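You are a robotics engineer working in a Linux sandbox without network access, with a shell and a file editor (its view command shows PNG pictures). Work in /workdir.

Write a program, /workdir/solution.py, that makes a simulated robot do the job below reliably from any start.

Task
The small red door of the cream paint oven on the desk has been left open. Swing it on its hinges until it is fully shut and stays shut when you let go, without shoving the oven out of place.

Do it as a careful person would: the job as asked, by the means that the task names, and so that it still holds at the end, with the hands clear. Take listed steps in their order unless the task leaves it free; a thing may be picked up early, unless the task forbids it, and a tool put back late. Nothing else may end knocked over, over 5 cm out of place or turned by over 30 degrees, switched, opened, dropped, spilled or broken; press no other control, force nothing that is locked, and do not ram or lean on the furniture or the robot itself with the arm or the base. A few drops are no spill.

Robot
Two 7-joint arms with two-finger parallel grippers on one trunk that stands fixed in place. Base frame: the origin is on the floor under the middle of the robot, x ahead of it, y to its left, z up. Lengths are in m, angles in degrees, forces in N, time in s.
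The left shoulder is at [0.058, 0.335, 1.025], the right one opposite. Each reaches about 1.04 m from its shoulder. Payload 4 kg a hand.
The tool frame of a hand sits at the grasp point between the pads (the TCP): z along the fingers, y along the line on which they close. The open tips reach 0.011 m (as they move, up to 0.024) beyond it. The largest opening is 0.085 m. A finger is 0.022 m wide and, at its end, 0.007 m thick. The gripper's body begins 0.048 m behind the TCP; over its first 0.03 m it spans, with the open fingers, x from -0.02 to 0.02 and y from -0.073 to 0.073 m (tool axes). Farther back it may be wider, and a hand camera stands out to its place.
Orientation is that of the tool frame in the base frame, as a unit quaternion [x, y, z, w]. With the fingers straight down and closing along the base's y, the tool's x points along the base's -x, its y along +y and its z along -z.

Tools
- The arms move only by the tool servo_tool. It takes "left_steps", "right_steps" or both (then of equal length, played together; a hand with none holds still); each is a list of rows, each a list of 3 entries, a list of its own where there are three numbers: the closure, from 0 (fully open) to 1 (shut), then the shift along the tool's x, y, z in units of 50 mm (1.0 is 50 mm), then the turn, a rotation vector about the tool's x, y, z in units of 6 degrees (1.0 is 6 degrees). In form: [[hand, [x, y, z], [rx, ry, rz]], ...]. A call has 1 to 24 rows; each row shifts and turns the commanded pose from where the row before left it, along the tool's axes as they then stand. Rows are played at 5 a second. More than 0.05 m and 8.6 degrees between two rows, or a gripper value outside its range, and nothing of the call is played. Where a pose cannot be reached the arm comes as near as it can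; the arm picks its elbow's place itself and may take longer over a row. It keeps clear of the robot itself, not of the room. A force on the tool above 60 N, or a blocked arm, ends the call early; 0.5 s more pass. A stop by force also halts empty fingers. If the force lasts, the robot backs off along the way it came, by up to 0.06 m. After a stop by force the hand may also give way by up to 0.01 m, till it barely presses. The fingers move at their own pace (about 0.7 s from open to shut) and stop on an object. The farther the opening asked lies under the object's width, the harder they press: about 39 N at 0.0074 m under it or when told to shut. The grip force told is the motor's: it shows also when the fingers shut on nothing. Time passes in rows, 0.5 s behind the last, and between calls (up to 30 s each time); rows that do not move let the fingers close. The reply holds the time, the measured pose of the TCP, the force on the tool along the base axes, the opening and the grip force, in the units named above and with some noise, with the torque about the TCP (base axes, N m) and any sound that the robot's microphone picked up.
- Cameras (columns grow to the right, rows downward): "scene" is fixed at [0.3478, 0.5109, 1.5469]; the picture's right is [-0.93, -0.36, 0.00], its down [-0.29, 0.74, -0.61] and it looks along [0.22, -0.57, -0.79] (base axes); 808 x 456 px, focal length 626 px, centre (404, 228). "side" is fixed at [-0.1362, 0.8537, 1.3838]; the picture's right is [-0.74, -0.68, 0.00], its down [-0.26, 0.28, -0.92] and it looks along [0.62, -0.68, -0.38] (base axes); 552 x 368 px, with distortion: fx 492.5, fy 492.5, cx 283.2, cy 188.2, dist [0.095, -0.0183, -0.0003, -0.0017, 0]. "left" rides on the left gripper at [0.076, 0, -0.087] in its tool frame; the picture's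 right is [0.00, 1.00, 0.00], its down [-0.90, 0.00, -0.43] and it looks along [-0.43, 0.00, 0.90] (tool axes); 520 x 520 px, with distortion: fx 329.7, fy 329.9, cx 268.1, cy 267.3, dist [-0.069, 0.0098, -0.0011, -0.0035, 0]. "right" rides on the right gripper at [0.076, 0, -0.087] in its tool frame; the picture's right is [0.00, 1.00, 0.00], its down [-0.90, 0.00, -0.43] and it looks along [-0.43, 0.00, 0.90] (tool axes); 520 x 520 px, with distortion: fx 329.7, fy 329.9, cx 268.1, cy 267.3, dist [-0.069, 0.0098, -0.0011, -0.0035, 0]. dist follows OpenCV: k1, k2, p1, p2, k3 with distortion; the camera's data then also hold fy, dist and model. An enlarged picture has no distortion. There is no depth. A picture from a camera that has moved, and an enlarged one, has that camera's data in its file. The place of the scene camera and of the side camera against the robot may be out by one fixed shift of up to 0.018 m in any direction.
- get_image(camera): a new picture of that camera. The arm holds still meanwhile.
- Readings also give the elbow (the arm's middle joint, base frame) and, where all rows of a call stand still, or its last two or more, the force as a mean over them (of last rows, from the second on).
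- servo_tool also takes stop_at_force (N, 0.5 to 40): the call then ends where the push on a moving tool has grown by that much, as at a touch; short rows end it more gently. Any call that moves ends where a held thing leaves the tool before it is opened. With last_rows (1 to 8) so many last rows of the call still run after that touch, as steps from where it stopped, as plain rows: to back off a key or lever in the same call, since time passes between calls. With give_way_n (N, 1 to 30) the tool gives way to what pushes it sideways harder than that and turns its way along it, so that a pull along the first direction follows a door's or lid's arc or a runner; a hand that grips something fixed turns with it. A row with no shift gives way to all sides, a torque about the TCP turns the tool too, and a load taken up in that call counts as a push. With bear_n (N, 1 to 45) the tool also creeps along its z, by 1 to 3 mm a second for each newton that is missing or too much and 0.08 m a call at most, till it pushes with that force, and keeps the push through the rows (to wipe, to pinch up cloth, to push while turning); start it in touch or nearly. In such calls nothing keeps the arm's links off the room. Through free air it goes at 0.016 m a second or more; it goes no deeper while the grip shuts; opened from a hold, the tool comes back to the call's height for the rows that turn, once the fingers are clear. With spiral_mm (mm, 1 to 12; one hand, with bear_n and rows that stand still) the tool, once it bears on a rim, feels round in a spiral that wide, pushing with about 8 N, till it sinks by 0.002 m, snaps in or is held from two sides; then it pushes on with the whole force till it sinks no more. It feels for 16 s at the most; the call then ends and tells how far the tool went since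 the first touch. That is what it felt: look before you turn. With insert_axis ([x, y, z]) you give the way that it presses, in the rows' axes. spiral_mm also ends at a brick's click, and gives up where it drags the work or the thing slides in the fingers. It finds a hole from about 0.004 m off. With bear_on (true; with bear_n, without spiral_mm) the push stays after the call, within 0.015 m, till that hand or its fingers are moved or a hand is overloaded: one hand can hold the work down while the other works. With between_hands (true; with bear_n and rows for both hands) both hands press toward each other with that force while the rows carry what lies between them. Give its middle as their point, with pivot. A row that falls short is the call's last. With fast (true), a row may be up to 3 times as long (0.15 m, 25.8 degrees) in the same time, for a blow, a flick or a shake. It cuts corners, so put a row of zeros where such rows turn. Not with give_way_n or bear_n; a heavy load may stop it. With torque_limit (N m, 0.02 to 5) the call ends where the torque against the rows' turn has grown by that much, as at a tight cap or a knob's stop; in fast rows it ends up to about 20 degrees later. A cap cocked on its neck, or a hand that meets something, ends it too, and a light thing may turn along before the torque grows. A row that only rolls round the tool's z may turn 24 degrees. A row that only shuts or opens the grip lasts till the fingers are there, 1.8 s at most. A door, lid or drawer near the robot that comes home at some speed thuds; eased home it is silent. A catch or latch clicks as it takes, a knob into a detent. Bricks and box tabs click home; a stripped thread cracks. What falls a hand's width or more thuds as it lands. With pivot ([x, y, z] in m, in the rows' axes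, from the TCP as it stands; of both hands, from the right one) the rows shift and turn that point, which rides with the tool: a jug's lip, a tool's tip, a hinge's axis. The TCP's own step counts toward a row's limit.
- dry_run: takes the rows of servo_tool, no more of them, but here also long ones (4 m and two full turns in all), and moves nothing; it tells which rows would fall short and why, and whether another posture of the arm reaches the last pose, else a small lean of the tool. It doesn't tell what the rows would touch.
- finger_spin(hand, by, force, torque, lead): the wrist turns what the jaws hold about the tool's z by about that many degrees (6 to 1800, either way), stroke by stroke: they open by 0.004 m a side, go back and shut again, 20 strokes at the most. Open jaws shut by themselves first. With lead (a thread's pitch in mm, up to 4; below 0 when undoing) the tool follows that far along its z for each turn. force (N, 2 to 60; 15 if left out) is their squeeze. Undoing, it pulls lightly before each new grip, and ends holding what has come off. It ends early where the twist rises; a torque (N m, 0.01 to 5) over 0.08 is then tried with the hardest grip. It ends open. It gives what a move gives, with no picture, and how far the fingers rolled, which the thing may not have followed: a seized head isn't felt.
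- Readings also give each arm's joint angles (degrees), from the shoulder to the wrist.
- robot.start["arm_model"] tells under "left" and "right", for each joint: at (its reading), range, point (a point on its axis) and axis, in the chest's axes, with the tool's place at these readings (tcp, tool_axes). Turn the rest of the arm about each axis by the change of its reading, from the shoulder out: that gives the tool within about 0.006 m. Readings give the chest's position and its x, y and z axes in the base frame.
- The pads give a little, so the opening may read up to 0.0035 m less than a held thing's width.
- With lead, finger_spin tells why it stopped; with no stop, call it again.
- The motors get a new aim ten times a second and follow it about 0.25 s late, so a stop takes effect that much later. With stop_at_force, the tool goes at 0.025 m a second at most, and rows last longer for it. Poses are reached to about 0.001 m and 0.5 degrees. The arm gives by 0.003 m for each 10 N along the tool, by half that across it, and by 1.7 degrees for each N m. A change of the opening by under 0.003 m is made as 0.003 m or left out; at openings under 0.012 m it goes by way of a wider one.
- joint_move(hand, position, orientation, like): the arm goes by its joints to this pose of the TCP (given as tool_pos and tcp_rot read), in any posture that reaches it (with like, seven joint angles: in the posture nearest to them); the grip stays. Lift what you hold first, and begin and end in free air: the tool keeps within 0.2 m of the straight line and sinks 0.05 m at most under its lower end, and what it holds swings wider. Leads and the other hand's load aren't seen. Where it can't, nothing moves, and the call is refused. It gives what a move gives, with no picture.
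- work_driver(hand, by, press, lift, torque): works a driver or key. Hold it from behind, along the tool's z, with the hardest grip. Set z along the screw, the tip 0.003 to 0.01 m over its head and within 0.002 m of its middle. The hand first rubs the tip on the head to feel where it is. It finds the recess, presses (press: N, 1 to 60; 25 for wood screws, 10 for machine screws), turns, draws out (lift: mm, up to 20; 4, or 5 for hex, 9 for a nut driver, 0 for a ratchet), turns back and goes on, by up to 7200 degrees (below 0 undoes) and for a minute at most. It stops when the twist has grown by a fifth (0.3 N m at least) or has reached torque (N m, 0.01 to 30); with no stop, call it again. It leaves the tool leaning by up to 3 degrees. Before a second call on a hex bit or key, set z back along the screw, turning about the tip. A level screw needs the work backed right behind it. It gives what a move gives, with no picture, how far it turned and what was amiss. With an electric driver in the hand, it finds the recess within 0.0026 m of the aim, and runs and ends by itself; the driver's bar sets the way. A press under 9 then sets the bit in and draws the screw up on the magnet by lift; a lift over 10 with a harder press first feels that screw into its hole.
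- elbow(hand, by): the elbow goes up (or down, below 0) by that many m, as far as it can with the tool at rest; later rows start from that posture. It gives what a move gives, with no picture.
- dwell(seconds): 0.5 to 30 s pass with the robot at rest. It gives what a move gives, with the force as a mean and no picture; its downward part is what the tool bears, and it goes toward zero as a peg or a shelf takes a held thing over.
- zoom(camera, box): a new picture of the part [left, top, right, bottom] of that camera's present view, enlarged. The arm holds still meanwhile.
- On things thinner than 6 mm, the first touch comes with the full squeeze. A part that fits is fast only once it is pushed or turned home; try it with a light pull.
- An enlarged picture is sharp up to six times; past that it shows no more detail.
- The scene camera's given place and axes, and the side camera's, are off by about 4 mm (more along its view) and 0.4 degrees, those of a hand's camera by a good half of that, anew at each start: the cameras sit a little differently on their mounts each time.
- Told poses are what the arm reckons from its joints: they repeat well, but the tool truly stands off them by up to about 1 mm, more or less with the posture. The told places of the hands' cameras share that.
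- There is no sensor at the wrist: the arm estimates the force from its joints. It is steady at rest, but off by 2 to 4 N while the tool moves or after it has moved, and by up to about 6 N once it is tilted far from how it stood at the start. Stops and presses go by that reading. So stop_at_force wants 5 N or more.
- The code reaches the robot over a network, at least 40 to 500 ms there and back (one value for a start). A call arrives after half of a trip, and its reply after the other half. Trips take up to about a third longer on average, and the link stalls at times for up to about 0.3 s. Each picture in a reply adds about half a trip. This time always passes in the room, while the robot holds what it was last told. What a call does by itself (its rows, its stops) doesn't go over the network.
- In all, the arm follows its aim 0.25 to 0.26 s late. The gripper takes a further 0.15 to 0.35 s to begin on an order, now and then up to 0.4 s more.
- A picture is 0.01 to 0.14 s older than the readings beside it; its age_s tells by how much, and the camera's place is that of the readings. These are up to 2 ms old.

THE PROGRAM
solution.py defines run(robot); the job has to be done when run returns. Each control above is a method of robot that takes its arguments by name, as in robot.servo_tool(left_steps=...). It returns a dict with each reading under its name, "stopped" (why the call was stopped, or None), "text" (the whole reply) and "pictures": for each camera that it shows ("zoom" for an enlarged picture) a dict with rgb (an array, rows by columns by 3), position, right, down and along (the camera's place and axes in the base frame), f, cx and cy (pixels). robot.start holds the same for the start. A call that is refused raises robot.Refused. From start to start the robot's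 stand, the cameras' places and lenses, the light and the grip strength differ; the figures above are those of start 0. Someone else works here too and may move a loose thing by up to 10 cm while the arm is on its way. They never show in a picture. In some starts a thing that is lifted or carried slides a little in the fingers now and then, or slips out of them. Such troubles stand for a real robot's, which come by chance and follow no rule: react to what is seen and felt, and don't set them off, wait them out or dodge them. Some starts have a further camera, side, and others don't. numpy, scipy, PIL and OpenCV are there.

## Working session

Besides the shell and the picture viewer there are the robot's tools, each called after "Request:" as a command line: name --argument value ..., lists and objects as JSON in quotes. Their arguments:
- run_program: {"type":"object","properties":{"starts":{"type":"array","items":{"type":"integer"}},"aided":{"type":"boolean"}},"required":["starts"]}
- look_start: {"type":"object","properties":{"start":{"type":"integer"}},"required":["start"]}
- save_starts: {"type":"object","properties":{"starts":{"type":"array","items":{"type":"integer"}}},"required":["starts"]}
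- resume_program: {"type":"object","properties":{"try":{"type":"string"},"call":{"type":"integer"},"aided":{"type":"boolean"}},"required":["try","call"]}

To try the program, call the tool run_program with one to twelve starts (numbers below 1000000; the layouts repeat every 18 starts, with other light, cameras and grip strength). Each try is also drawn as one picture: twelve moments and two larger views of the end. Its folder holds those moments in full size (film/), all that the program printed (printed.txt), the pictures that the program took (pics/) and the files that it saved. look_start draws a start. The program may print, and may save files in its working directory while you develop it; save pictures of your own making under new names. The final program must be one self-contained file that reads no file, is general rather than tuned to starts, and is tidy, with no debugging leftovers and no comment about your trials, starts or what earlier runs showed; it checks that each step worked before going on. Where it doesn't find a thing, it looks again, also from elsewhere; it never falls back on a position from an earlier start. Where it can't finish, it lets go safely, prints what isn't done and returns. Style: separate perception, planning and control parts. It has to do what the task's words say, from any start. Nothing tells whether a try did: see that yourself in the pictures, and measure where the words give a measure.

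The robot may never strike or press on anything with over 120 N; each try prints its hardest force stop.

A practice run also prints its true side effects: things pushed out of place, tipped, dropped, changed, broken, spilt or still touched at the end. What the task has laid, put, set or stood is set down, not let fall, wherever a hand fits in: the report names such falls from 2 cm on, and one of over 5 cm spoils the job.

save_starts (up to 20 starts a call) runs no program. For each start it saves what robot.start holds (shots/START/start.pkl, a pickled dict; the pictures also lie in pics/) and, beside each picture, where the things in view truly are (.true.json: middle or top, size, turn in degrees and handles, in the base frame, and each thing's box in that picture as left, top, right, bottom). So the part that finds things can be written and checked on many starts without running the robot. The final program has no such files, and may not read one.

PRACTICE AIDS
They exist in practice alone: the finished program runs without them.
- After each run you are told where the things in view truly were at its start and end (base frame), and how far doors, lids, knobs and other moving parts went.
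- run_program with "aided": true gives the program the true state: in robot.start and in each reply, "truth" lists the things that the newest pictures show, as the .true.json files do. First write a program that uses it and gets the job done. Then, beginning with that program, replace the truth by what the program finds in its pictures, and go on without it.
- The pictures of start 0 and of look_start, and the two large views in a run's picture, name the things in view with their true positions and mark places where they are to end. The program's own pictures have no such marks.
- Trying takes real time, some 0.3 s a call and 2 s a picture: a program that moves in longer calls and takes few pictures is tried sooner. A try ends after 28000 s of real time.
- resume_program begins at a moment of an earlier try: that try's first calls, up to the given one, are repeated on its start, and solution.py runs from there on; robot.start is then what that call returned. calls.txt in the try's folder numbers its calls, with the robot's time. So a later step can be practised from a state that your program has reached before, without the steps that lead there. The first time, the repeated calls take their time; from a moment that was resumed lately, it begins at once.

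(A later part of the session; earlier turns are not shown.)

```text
truly, parts that move: oven door turns from 0 (shut) to 110 (open) degrees: 80 at the start, -0 to 80 on the way, 0 at the end; seventh left small parts cabinet drawer slides from 0 (shut) to 125 (open) mm: 0 at the start, 0 to 0 on the way, 0 at the end; bottom left small parts cabinet drawer slides from 0 (shut) to 125 (open) mm: 0 at the start, 0 to 0 on the way, 0 at the end; sixth left small parts cabinet drawer slides from 0 (shut) to 125 (open) mm: 0 at the start, 0 to 0 on the way, 0 at the end; fifth left small parts cabinet drawer slides from 0 (shut) to 125 (open) mm: 0 at the start, 0 to 0 on the way, 0 at the end; fourth left small parts cabinet drawer slides from 0 (shut) to 125 (open) mm: 0 at the start, 0 to 0 on the way, 0 at the end; third left small parts cabinet drawer slides from 0 (shut) to 125 (open) mm: 0 at the start, 0 to 0 on the way, 0 at the end; seventh second small parts cabinet drawer slides from 0 (shut) to 125 (open) mm: 0 at the start, 0 to 0 on the way, 0 at the end
The door is shut (measured opening -0.1 degrees) and the hand is clear.

start 786048: the program ran to its end; ended at 65 s after 18 calls; force stops 0; side effects: none; picture: runs/011_start786048/film.png
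truly, at the start (base frame, m): oven door middle [0.65, 0.206, 0.824], turned to 80.0 degrees (shut 0.0, open 110.0); bottom left small parts cabinet drawer middle [0.488, -0.352, 1.015], slid to 0.0 (shut 0.0, open 0.125); seventh left small parts cabinet drawer middle [0.488, -0.352, 1.051], slid to 0.0 (shut 0.0, open 0.125); sixth left small parts cabinet drawer middle [0.488, -0.352, 1.088], slid to 0.0 (shut 0.0, open 0.125); fifth left small parts cabinet drawer middle [0.488, -0.352, 1.124], slid to 0.0 (shut 0.0, open 0.125); fourth left small parts cabinet drawer middle [0.488, -0.352, 1.161], slid to 0.0 (shut 0.0, open 0.125); repair card middle [0.566, 0.311, 0.74], turned 35.0 degrees; bottom second small parts cabinet drawer middle [0.419, -0.421, 1.015], slid to 0.0 (shut 0.0, open 0.125); seventh second small parts cabinet drawer middle [0.419, -0.421, 1.051], slid to 0.0 (shut 0.0, open 0.125); sixth second small parts cabinet drawer middle [0.419, -0.421, 1.088], slid to 0.0 (shut 0.0, open 0.125); fifth second small parts cabinet drawer middle [0.419, -0.421, 1.124], slid to 0.0 (shut 0.0, open 0.125); fourth second small parts cabinet drawer middle [0.419, -0.421, 1.161], slid to 0.0 (shut 0.0, open 0.125); ink pad middle [0.678, 0.431, 0.748], turned -45.0 degrees; test key of the track tester middle [0.621, 0.529, 0.762], slid to -0.0 (shut 0.0, open 0.002); bottom third small parts cabinet drawer middle [0.351, -0.489, 1.015], slid to 0.0 (shut 0.0, open 0.125); seventh third small parts cabinet drawer middle [0.351, -0.489, 1.051], slid to 0.0 (shut 0.0, open 0.125)
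truly, at the end (base frame, m): oven door middle [0.817, 0.22, 0.824], turned to 0.0 degrees (shut 0.0, open 110.0); bottom left small parts cabinet drawer middle [0.488, -0.352, 1.015], slid to 0.0 (shut 0.0, open 0.125); seventh left small parts cabinet drawer middle [0.488, -0.352, 1.051], slid to 0.0 (shut 0.0, open 0.125); sixth left small parts cabinet drawer middle [0.488, -0.352, 1.088], slid to 0.0 (shut 0.0, open 0.125); fifth left small parts cabinet drawer middle [0.488, -0.352, 1.124], slid to 0.0 (shut 0.0, open 0.125); fourth left small parts cabinet drawer middle [0.488, -0.352, 1.161], slid to 0.0 (shut 0.0, open 0.125); bottom second small parts cabinet drawer middle [0.419, -0.421, 1.015], slid to 0.0 (shut 0.0, open 0.125); seventh second small parts cabinet drawer middle [0.419, -0.421, 1.051], slid to 0.0 (shut 0.0, open 0.125); sixth second small parts cabinet drawer middle [0.419, -0.421, 1.088], slid to 0.0 (shut 0.0, open 0.125); fifth second small parts cabinet drawer middle [0.419, -0.421, 1.124], slid to 0.0 (shut 0.0, open 0.125); fourth second small parts cabinet drawer middle [0.419, -0.421, 1.161], slid to 0.0 (shut 0.0, open 0.125); brass sheet middle [0.721, 0.113, 0.741], turned -45.0 degrees; bottom third small parts cabinet drawer middle [0.351, -0.489, 1.015], slid to 0.0 (shut 0.0, open 0.125); seventh third small parts cabinet drawer middle [0.351, -0.489, 1.051], slid to 0.0 (shut 0.0, open 0.125); sixth third small parts cabinet drawer middle [0.351, -0.489, 1.088], slid to 0.0 (shut 0.0, open 0.125); fifth third small parts cabinet drawer middle [0.351, -0.489, 1.124], slid to 0.0 (shut 0.0, open 0.125)
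truly, parts that move: oven door turns from 0 (shut) to 110 (open) degrees: 80 at the start, -0 to 80 on the way, 0 at the end; bottom left small parts cabinet drawer slides from 0 (shut) to 125 (open) mm: 0 at the start, 0 to 0 on the way, 0 at the end; seventh left small parts cabinet drawer slides from 0 (shut) to 125 (open) mm: 0 at the start, 0 to 0 on the way, 0 at the end; sixth left small parts cabinet drawer slides from 0 (shut) to 125 (open) mm: 0 at the start, 0 to 0 on the way, 0 at the end; fifth left small parts cabinet drawer slides from 0 (shut) to 125 (open) mm: 0 at the start, 0 to 0 on the way, 0 at the end; fourth left small parts cabinet drawer slides from 0 (shut) to 125 (open) mm: 0 at the start, 0 to 0 on the way, 0 at the end; bottom second small parts cabinet drawer slides from 0 (shut) to 125 (open) mm: 0 at the start, 0 to 0 on the way, 0 at the end; seventh second small parts cabinet drawer slides from 0 (shut) to 125 (open) mm: 0 at the start, 0 to 0 on the way, 0 at the end
The door is shut (measured opening -0.1 degrees) and the hand is clear.

start 897055: the program ran to its end; ended at 64 s after 18 calls; force stops 0; side effects: none; picture: runs/011_start897055/film.png
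truly, at the start (base frame, m): oven door middle [0.615, 0.171, 0.824], turned to 80.0 degrees (shut 0.0, open 110.0); bottom left small parts cabinet drawer middle [0.452, -0.388, 1.015], slid to 0.0 (shut 0.0, open 0.125); seventh left small parts cabinet drawer middle [0.452, -0.388, 1.051], slid to 0.0 (shut 0.0, open 0.125); sixth left small parts cabinet drawer middle [0.452, -0.388, 1.088], slid to 0.0 (shut 0.0, open 0.125); repair card middle [0.53, 0.276, 0.74], turned 35.0 degrees; bottom second small parts cabinet drawer middle [0.384, -0.456, 1.015], slid to 0.0 (shut 0.0, open 0.125); seventh second small parts cabinet drawer middle [0.384, -0.456, 1.051], slid to 0.0 (shut 0.0, open 0.125); ink pad middle [0.643, 0.396, 0.748], turned -45.0 degrees; sixth second small parts cabinet drawer middle [0.384, -0.456, 1.088], slid to 0.0 (shut 0.0, open 0.125); brass sheet middle [0.686, 0.078, 0.741], turned -45.0 degrees; test key of the track tester middle [0.585, 0.494, 0.762], slid to -0.0 (shut 0.0, open 0.002); track tester middle [0.555, 0.555, 0.756], turned -45.0 degrees; rubber stamp middle [0.714, 0.488, 0.779], turned -45.0 degrees; bottom third small parts cabinet drawer middle [0.315, -0.525, 1.015], slid to 0.0 (shut 0.0, open 0.125); seventh third small parts cabinet drawer middle [0.315, -0.525, 1.051], slid to 0.0 (shut 0.0, open 0.125); sixth third small parts cabinet drawer middle [0.315, -0.525, 1.088], slid to 0.0 (shut 0.0, open 0.125)
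truly, at the end (base frame, m): oven door middle [0.782, 0.184, 0.824], turned to 0.0 degrees (shut 0.0, open 110.0); bottom left small parts cabinet drawer middle [0.452, -0.388, 1.015], slid to 0.0 (shut 0.0, open 0.125); seventh left small parts cabinet drawer middle [0.452, -0.388, 1.051], slid to 0.0 (shut 0.0, open 0.125); sixth left small parts cabinet drawer middle [0.452, -0.388, 1.088], slid to 0.0 (shut 0.0, open 0.125); bottom second small parts cabinet drawer middle [0.384, -0.456, 1.015], slid to 0.0 (shut 0.0, open 0.125); seventh second small parts cabinet drawer middle [0.384, -0.456, 1.051], slid to 0.0 (shut 0.0, open 0.125); sixth second small parts cabinet drawer middle [0.384, -0.456, 1.088], slid to 0.0 (shut 0.0, open 0.125); brass sheet middle [0.686, 0.078, 0.741], turned -45.0 degrees; repair card middle [0.53, 0.276, 0.74], turned 35.0 degrees; paint oven middle [0.872, 0.235, 0.822], turned -45.0 degrees; oven dial middle [0.89, 0.073, 0.802], turned to 0.0 degrees (shut 0.0, open 120.0); ink pad middle [0.643, 0.396, 0.748], turned -45.0 degrees; bottom third small parts cabinet drawer middle [0.315, -0.525, 1.015], slid to 0.0 (shut 0.0, open 0.125); seventh third small parts cabinet drawer middle [0.315, -0.525, 1.051], slid to 0.0 (shut 0.0, open 0.125); sixth third small parts cabinet drawer middle [0.315, -0.525, 1.088], slid to 0.0 (shut 0.0, open 0.125)
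truly, parts that move: oven door turns from 0 (shut) to 110 (open) degrees: 80 at the start, -0 to 80 on the way, 0 at the end; bottom left small parts cabinet drawer slides from 0 (shut) to 125 (open) mm: 0 at the start, 0 to 0 on the way, 0 at the end; seventh left small parts cabinet drawer slides from 0 (shut) to 125 (open) mm: 0 at the start, 0 to 0 on the way, 0 at the end; sixth left small parts cabinet drawer slides from 0 (shut) to 125 (open) mm: 0 at the start, 0 to 0 on the way, 0 at the end; bottom second small parts cabinet drawer slides from 0 (shut) to 125 (open) mm: 0 at the start, 0 to 0 on the way, 0 at the end; seventh second small parts cabinet drawer slides from 0 (shut) to 125 (open) mm: 0 at the start, 0 to 0 on the way, 0 at the end; sixth second small parts cabinet drawer slides from 0 (shut) to 125 (open) mm: 0 at the start, 0 to 0 on the way, 0 at the end; test key of the track tester slides from 0 (shut) to 2 (open) mm: -0 at the start, -0 to -0 on the way, -0 at the end
The door is shut (measured opening -0.3 degrees) and the hand is clear.

start 908054: the program ran to its end; ended at 71 s after 18 calls; force stops 0; side effects: none; picture: runs/011_start908054/film.png
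truly, at the start (base frame, m): oven door middle [0.579, 0.206, 0.824], turned to 80.0 degrees (shut 0.0, open 110.0); bottom left small parts cabinet drawer middle [0.417, -0.352, 1.015], slid to 0.0 (shut 0.0, open 0.125); seventh left small parts cabinet drawer middle [0.417, -0.352, 1.051], slid to 0.0 (shut 0.0, open 0.125); sixth left small parts cabinet drawer middle [0.417, -0.352, 1.088], slid to 0.0 (shut 0.0, open 0.125); fifth left small parts cabinet drawer middle [0.417, -0.352, 1.124], slid to 0.0 (shut 0.0, open 0.125); ink pad middle [0.608, 0.431, 0.748], turned -45.0 degrees; fourth left small parts cabinet drawer middle [0.417, -0.352, 1.161], slid to 0.0 (shut 0.0, open 0.125); test key of the track tester middle [0.55, 0.529, 0.762], slid to -0.0 (shut 0.0, open 0.002); repair card middle [0.495, 0.311, 0.74], turned 35.0 degrees; third left small parts cabinet drawer middle [0.417, -0.352, 1.197], slid to 0.0 (shut 0.0, open 0.125); bottom second small parts cabinet drawer middle [0.348, -0.421, 1.015], slid to 0.0 (shut 0.0, open 0.125); rubber stamp middle [0.679, 0.524, 0.779], turned -45.0 degrees; seventh second small parts cabinet drawer middle [0.348, -0.421, 1.051], slid to 0.0 (shut 0.0, open 0.125); sixth second small parts cabinet drawer middle [0.348, -0.421, 1.088], slid to 0.0 (shut 0.0, open 0.125); track tester middle [0.519, 0.591, 0.756], turned -45.0 degrees; second left small parts cabinet drawer middle [0.417, -0.352, 1.234], slid to 0.0 (shut 0.0, open 0.125)
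truly, at the end (base frame, m): oven door middle [0.746, 0.22, 0.824], turned to 0.0 degrees (shut 0.0, open 110.0); bottom left small parts cabinet drawer middle [0.417, -0.352, 1.015], slid to 0.0 (shut 0.0, open 0.125); seventh left small parts cabinet drawer middle [0.417, -0.352, 1.051], slid to 0.0 (shut 0.0, open 0.125); sixth left small parts cabinet drawer middle [0.417, -0.352, 1.088], slid to 0.0 (shut 0.0, open 0.125); fifth left small parts cabinet drawer middle [0.417, -0.352, 1.124], slid to 0.0 (shut 0.0, open 0.125); fourth left small parts cabinet drawer middle [0.417, -0.352, 1.161], slid to 0.0 (shut 0.0, open 0.125); third left small parts cabinet drawer middle [0.417, -0.352, 1.197], slid to 0.0 (shut 0.0, open 0.125); bottom second small parts cabinet drawer middle [0.348, -0.421, 1.015], slid to 0.0 (shut 0.0, open 0.125); seventh second small parts cabinet drawer middle [0.348, -0.421, 1.051], slid to 0.0 (shut 0.0, open 0.125); sixth second small parts cabinet drawer middle [0.348, -0.421, 1.088], slid to 0.0 (shut 0.0, open 0.125); second left small parts cabinet drawer middle [0.417, -0.352, 1.234], slid to 0.0 (shut 0.0, open 0.125); fifth second small parts cabinet drawer middle [0.348, -0.421, 1.124], slid to 0.0 (shut 0.0, open 0.125); fourth second small parts cabinet drawer middle [0.348, -0.421, 1.161], slid to 0.0 (shut 0.0, open 0.125); top left small parts cabinet drawer middle [0.417, -0.352, 1.27], slid to 0.0 (shut 0.0, open 0.125); third second small parts cabinet drawer middle [0.348, -0.421, 1.197], slid to 0.0 (shut 0.0, open 0.125); brass sheet middle [0.65, 0.113, 0.741], turned -45.0 degrees
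truly, parts that move: oven door turns from 0 (shut) to 110 (open) degrees: 80 at the start, -0 to 80 on the way, 0 at the end; bottom left small parts cabinet drawer slides from 0 (shut) to 125 (open) mm: 0 at the start, 0 to 0 on the way, 0 at the end; seventh left small parts cabinet drawer slides from 0 (shut) to 125 (open) mm: 0 at the start, 0 to 0 on the way, 0 at the end; sixth left small parts cabinet drawer slides from 0 (shut) to 125 (open) mm: 0 at the start, 0 to 0 on the way, 0 at the end; fifth left small parts cabinet drawer slides from 0 (shut) to 125 (open) mm: 0 at the start, 0 to 0 on the way, 0 at the end; fourth left small parts cabinet drawer slides from 0 (shut) to 125 (open) mm: 0 at the start, 0 to 0 on the way, 0 at the end; test key of the track tester slides from 0 (shut) to 2 (open) mm: -0 at the start, -0 to -0 on the way, -0 at the end; third left small parts cabinet drawer slides from 0 (shut) to 125 (open) mm: 0 at the start, 0 to 0 on the way, 0 at the end
The door is shut (measured opening -0.4 degrees) and the hand is clear.

start 119061: the program ran to its end; ended at 66 s after 18 calls; force stops 0; side effects: none; picture: runs/011_start119061/film.png
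truly, at the start (base frame, m): oven door middle [0.65, 0.277, 0.824], turned to 80.0 degrees (shut 0.0, open 110.0); bottom left small parts cabinet drawer middle [0.488, -0.282, 1.015], slid to 0.0 (shut 0.0, open 0.125); seventh left small parts cabinet drawer middle [0.488, -0.282, 1.051], slid to 0.0 (shut 0.0, open 0.125); sixth left small parts cabinet drawer middle [0.488, -0.282, 1.088], slid to 0.0 (shut 0.0, open 0.125); fifth left small parts cabinet drawer middle [0.488, -0.282, 1.124], slid to 0.0 (shut 0.0, open 0.125); fourth left small parts cabinet drawer middle [0.488, -0.282, 1.161], slid to 0.0 (shut 0.0, open 0.125); bottom second small parts cabinet drawer middle [0.419, -0.35, 1.015], slid to 0.0 (shut 0.0, open 0.125); seventh second small parts cabinet drawer middle [0.419, -0.35, 1.051], slid to 0.0 (shut 0.0, open 0.125); fifth second small parts cabinet drawer middle [0.419, -0.35, 1.124], slid to 0.0 (shut 0.0, open 0.125); repair card middle [0.566, 0.382, 0.74], turned 35.0 degrees; ink pad middle [0.679, 0.502, 0.748], turned -45.0 degrees
truly, at the end (base frame, m): oven door middle [0.817, 0.291, 0.824], turned to 0.0 degrees (shut 0.0, open 110.0); bottom left small parts cabinet drawer middle [0.488, -0.282, 1.015], slid to 0.0 (shut 0.0, open 0.125); seventh left small parts cabinet drawer middle [0.488, -0.282, 1.051], slid to 0.0 (shut 0.0, open 0.125); sixth left small parts cabinet drawer middle [0.488, -0.282, 1.088], slid to 0.0 (shut 0.0, open 0.125); fifth left small parts cabinet drawer middle [0.488, -0.282, 1.124], slid to 0.0 (shut 0.0, open 0.125); fourth left small parts cabinet drawer middle [0.488, -0.282, 1.161], slid to 0.0 (shut 0.0, open 0.125); bottom second small parts cabinet drawer middle [0.419, -0.35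, 1.015], slid to 0.0 (shut 0.0, open 0.125); seventh second small parts cabinet drawer middle [0.419, -0.35, 1.051], slid to 0.0 (shut 0.0, open 0.125); fifth second small parts cabinet drawer middle [0.419, -0.35, 1.124], slid to 0.0 (shut 0.0, open 0.125); fourth second small parts cabinet drawer middle [0.419, -0.35, 1.161], slid to 0.0 (shut 0.0, open 0.125); brass sheet middle [0.721, 0.184, 0.741], turned -45.0 degrees; bottom third small parts cabinet drawer middle [0.35, -0.419, 1.015], slid to 0.0 (shut 0.0, open 0.125); seventh third small parts cabinet drawer middle [0.35, -0.419, 1.051], slid to 0.0 (shut 0.0, open 0.125); sixth third small parts cabinet drawer middle [0.35, -0.419, 1.088], slid to 0.0 (shut 0.0, open 0.125); fifth third small parts cabinet drawer middle [0.35, -0.419, 1.124], slid to 0.0 (shut 0.0, open 0.125); repair card middle [0.566, 0.382, 0.74], turned 35.0 degrees
truly, parts that move: oven door turns from 0 (shut) to 110 (open) degrees: 80 at the start, -0 to 80 on the way, 0 at the end; bottom left small parts cabinet drawer slides from 0 (shut) to 125 (open) mm: 0 at the start, 0 to 0 on the way, 0 at the end; seventh left small parts cabinet drawer slides from 0 (shut) to 125 (open) mm: 0 at the start, 0 to 0 on the way, 0 at the end; sixth left small parts cabinet drawer slides from 0 (shut) to 125 (open) mm: 0 at the start, 0 to 0 on the way, 0 at the end; fifth left small parts cabinet drawer slides from 0 (shut) to 125 (open) mm: 0 at the start, 0 to 0 on the way, 0 at the end; fourth left small parts cabinet drawer slides from 0 (shut) to 125 (open) mm: 0 at the start, 0 to 0 on the way, 0 at the end; bottom second small parts cabinet drawer slides from 0 (shut) to 125 (open) mm: 0 at the start, 0 to 0 on the way, 0 at the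 end; seventh second small parts cabinet drawer slides from 0 (shut) to 125 (open) mm: 0 at the start, 0 to 0 on the way, 0 at the end
The door is shut (measured opening -0.1 degrees) and the hand is clear.

start 220076: the program ran to its end; ended at 74 s after 18 calls; force stops 0; side effects: none; picture: runs/011_start220076/film.png
truly, at the start (base frame, m): oven door middle [0.579, 0.206, 0.824], turned to 80.0 degrees (shut 0.0, open 110.0); repair card middle [0.495, 0.311, 0.74], turned 35.0 degrees; ink pad middle [0.608, 0.431, 0.748], turned -45.0 degrees; test key of the track tester middle [0.55, 0.529, 0.762], slid to -0.0 (shut 0.0, open 0.002); rubber stamp middle [0.679, 0.524, 0.779], turned -45.0 degrees; brass sheet middle [0.65, 0.113, 0.741], turned -45.0 degrees; track tester middle [0.519, 0.591, 0.756], turned -45.0 degrees; pin vice middle [0.75, 0.55, 0.803], turned -45.0 degrees; fibreglass brush middle [0.777, 0.554, 0.803], turned -45.0 degrees; pen pot middle [0.763, 0.552, 0.789], turned -45.0 degrees; paint oven middle [0.836, 0.271, 0.822], turned -45.0 degrees
truly, at the end (base frame, m): oven door middle [0.746, 0.22, 0.824], turned to 0.0 degrees (shut 0.0, open 110.0); bottom left small parts cabinet drawer middle [0.417, -0.352, 1.015], slid to 0.0 (shut 0.0, open 0.125); seventh left small parts cabinet drawer middle [0.417, -0.352, 1.051], slid to 0.0 (shut 0.0, open 0.125); sixth left small parts cabinet drawer middle [0.417, -0.352, 1.088], slid to 0.0 (shut 0.0, open 0.125); fifth left small parts cabinet drawer middle [0.417, -0.352, 1.124], slid to 0.0 (shut 0.0, open 0.125); fourth left small parts cabinet drawer middle [0.417, -0.352, 1.161], slid to 0.0 (shut 0.0, open 0.125); brass sheet middle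 [0.65, 0.113, 0.741], turned -45.0 degrees; bottom second small parts cabinet drawer middle [0.348, -0.421, 1.015], slid to 0.0 (shut 0.0, open 0.125); repair card middle [0.495, 0.311, 0.74], turned 35.0 degrees; paint oven middle [0.836, 0.271, 0.822], turned -45.0 degrees; oven dial middle [0.855, 0.108, 0.802], turned to 0.0 degrees (shut 0.0, open 120.0); ink pad middle [0.608, 0.431, 0.748], turned -45.0 degrees
truly, parts that move: oven door turns from 0 (shut) to 110 (open) degrees: 80 at the start, -0 to 80 on the way, 0 at the end; test key of the track tester slides from 0 (shut) to 2 (open) mm: -0 at the start, -0 to -0 on the way, -0 at the end; oven dial turns from 0 (shut) to 120 (open) degrees: 0 at the start, 0 to 0 on the way, 0 at the end; bottom left small parts cabinet drawer slides from 0 (shut) to 125 (open) mm: 0 at the start, 0 to 0 on the way, 0 at the end; seventh left small parts cabinet drawer slides from 0 (shut) to 125 (open) mm: 0 at the start, 0 to 0 on the way, 0 at the end; sixth left small parts cabinet drawer slides from 0 (shut) to 125 (open) mm: 0 at the start, 0 to 0 on the way, 0 at the end; fifth left small parts cabinet drawer slides from 0 (shut) to 125 (open) mm: 0 at the start, 0 to 0 on the way, 0 at the end; fourth left small parts cabinet drawer slides from 0 (shut) to 125 (open) mm: 0 at the start, 0 to 0 on the way, 0 at the end
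The door is shut (measured opening -0.2 degrees) and the hand is clear.

start 331083: the program ran to its end; ended at 70 s after 18 calls; force stops 0; side effects: none; picture: runs/011_start331083/film.png
truly, at the start (base frame, m): oven door middle [0.65, 0.277, 0.824], turned to 80.0 degrees (shut 0.0, open 110.0); seventh left small parts cabinet drawer middle [0.488, -0.282, 1.051], slid to 0.0 (shut 0.0, open 0.125); bottom left small parts cabinet drawer middle [0.488, -0.282, 1.015], slid to 0.0 (shut 0.0, open 0.125); repair card middle [0.566, 0.382, 0.74], turned 35.0 degrees; bottom third small parts cabinet drawer middle [0.35, -0.419, 1.015], slid to 0.0 (shut 0.0, open 0.125); ink pad middle [0.679, 0.502, 0.748], turned -45.0 degrees; test key of the track tester middle [0.621, 0.6, 0.762], slid to -0.0 (shut 0.0, open 0.002); track tester middle [0.59, 0.661, 0.756], turned -45.0 degrees; rubber stamp middle [0.75, 0.594, 0.779], turned -45.0 degrees
truly, at the end (base frame, m): oven door middle [0.817, 0.291, 0.824], turned to 0.0 degrees (shut 0.0, open 110.0); seventh left small parts cabinet drawer middle [0.488, -0.282, 1.051], slid to 0.0 (shut 0.0, open 0.125); bottom left small parts cabinet drawer middle [0.488, -0.282, 1.015], slid to 0.0 (shut 0.0, open 0.125); brass sheet middle [0.721, 0.184, 0.741], turned -45.0 degrees; repair card middle [0.566, 0.382, 0.74], turned 35.0 degrees; paint oven middle [0.907, 0.341, 0.822], turned -45.0 degrees; oven dial middle [0.925, 0.179, 0.802], turned to 0.0 degrees (shut 0.0, open 120.0); ink pad middle [0.679, 0.502, 0.748], turned -45.0 degrees
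truly, parts that move: oven door turns from 0 (shut) to 110 (open) degrees: 80 at the start, -0 to 80 on the way, 0 at the end; seventh left small parts cabinet drawer slides from 0 (shut) to 125 (open) mm: 0 at the start, 0 to 0 on the way, 0 at the end; bottom left small parts cabinet drawer slides from 0 (shut) to 125 (open) mm: 0 at the start, 0 to 0 on the way, 0 at the end; bottom third small parts cabinet drawer slides from 0 (shut) to 125 (open) mm: 0 at the start, 0 to 0 on the way, 0 at the end; test key of the track tester slides from 0 (shut) to 2 (open) mm: -0 at the start, -0 to -0 on the way, -0 at the end; oven dial turns from 0 (shut) to 120 (open) degrees: 0 at the start, 0 to 0 on the way, 0 at the end
The door is shut (measured opening -0.2 degrees) and the hand is clear.
```

```bash
cd /workdir && cmp solution.py runs/011_start331083/solution.py && echo "final file = tried file"; python3 - <<'EOF'
import glob
from PIL import Image, ImageDraw
W=Image.new('RGB',(1280,720))
for i,d in enumerate(sorted(glob.glob('runs/011_*'))):
    f=sorted(glob.glob(d+'/pics/*_left.png'))[-1]
    im=Image.open(f).convert('RGB').crop((60,40,460,340)).resize((320,240)); ImageDraw.Draw(im).text((4,4),d[5:],fill=(255,255,0))
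    W.paste(im,(i%4*320,i//4*240))
W.save('dev/end011.png')
EOF
cat runs/011_*/printed.txt | grep -vc "The door is shut"
```

```text
final file = tried file
0
```

View /workdir/dev/end011.png

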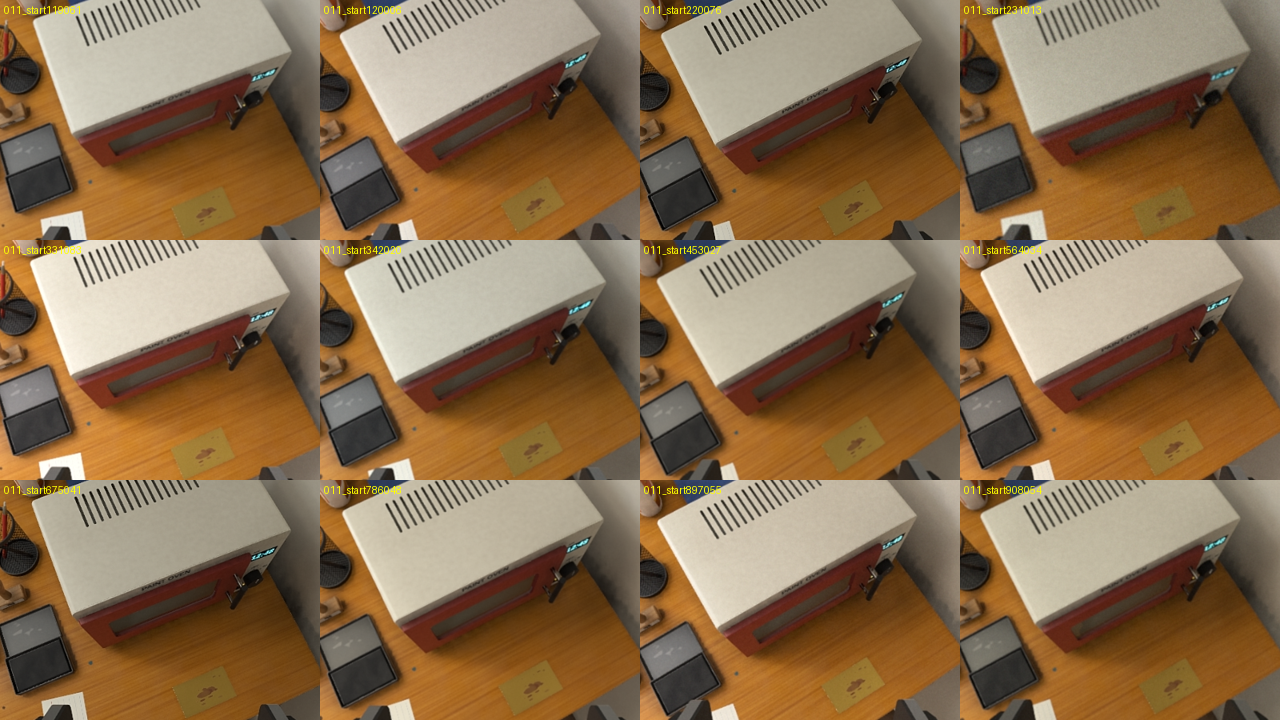

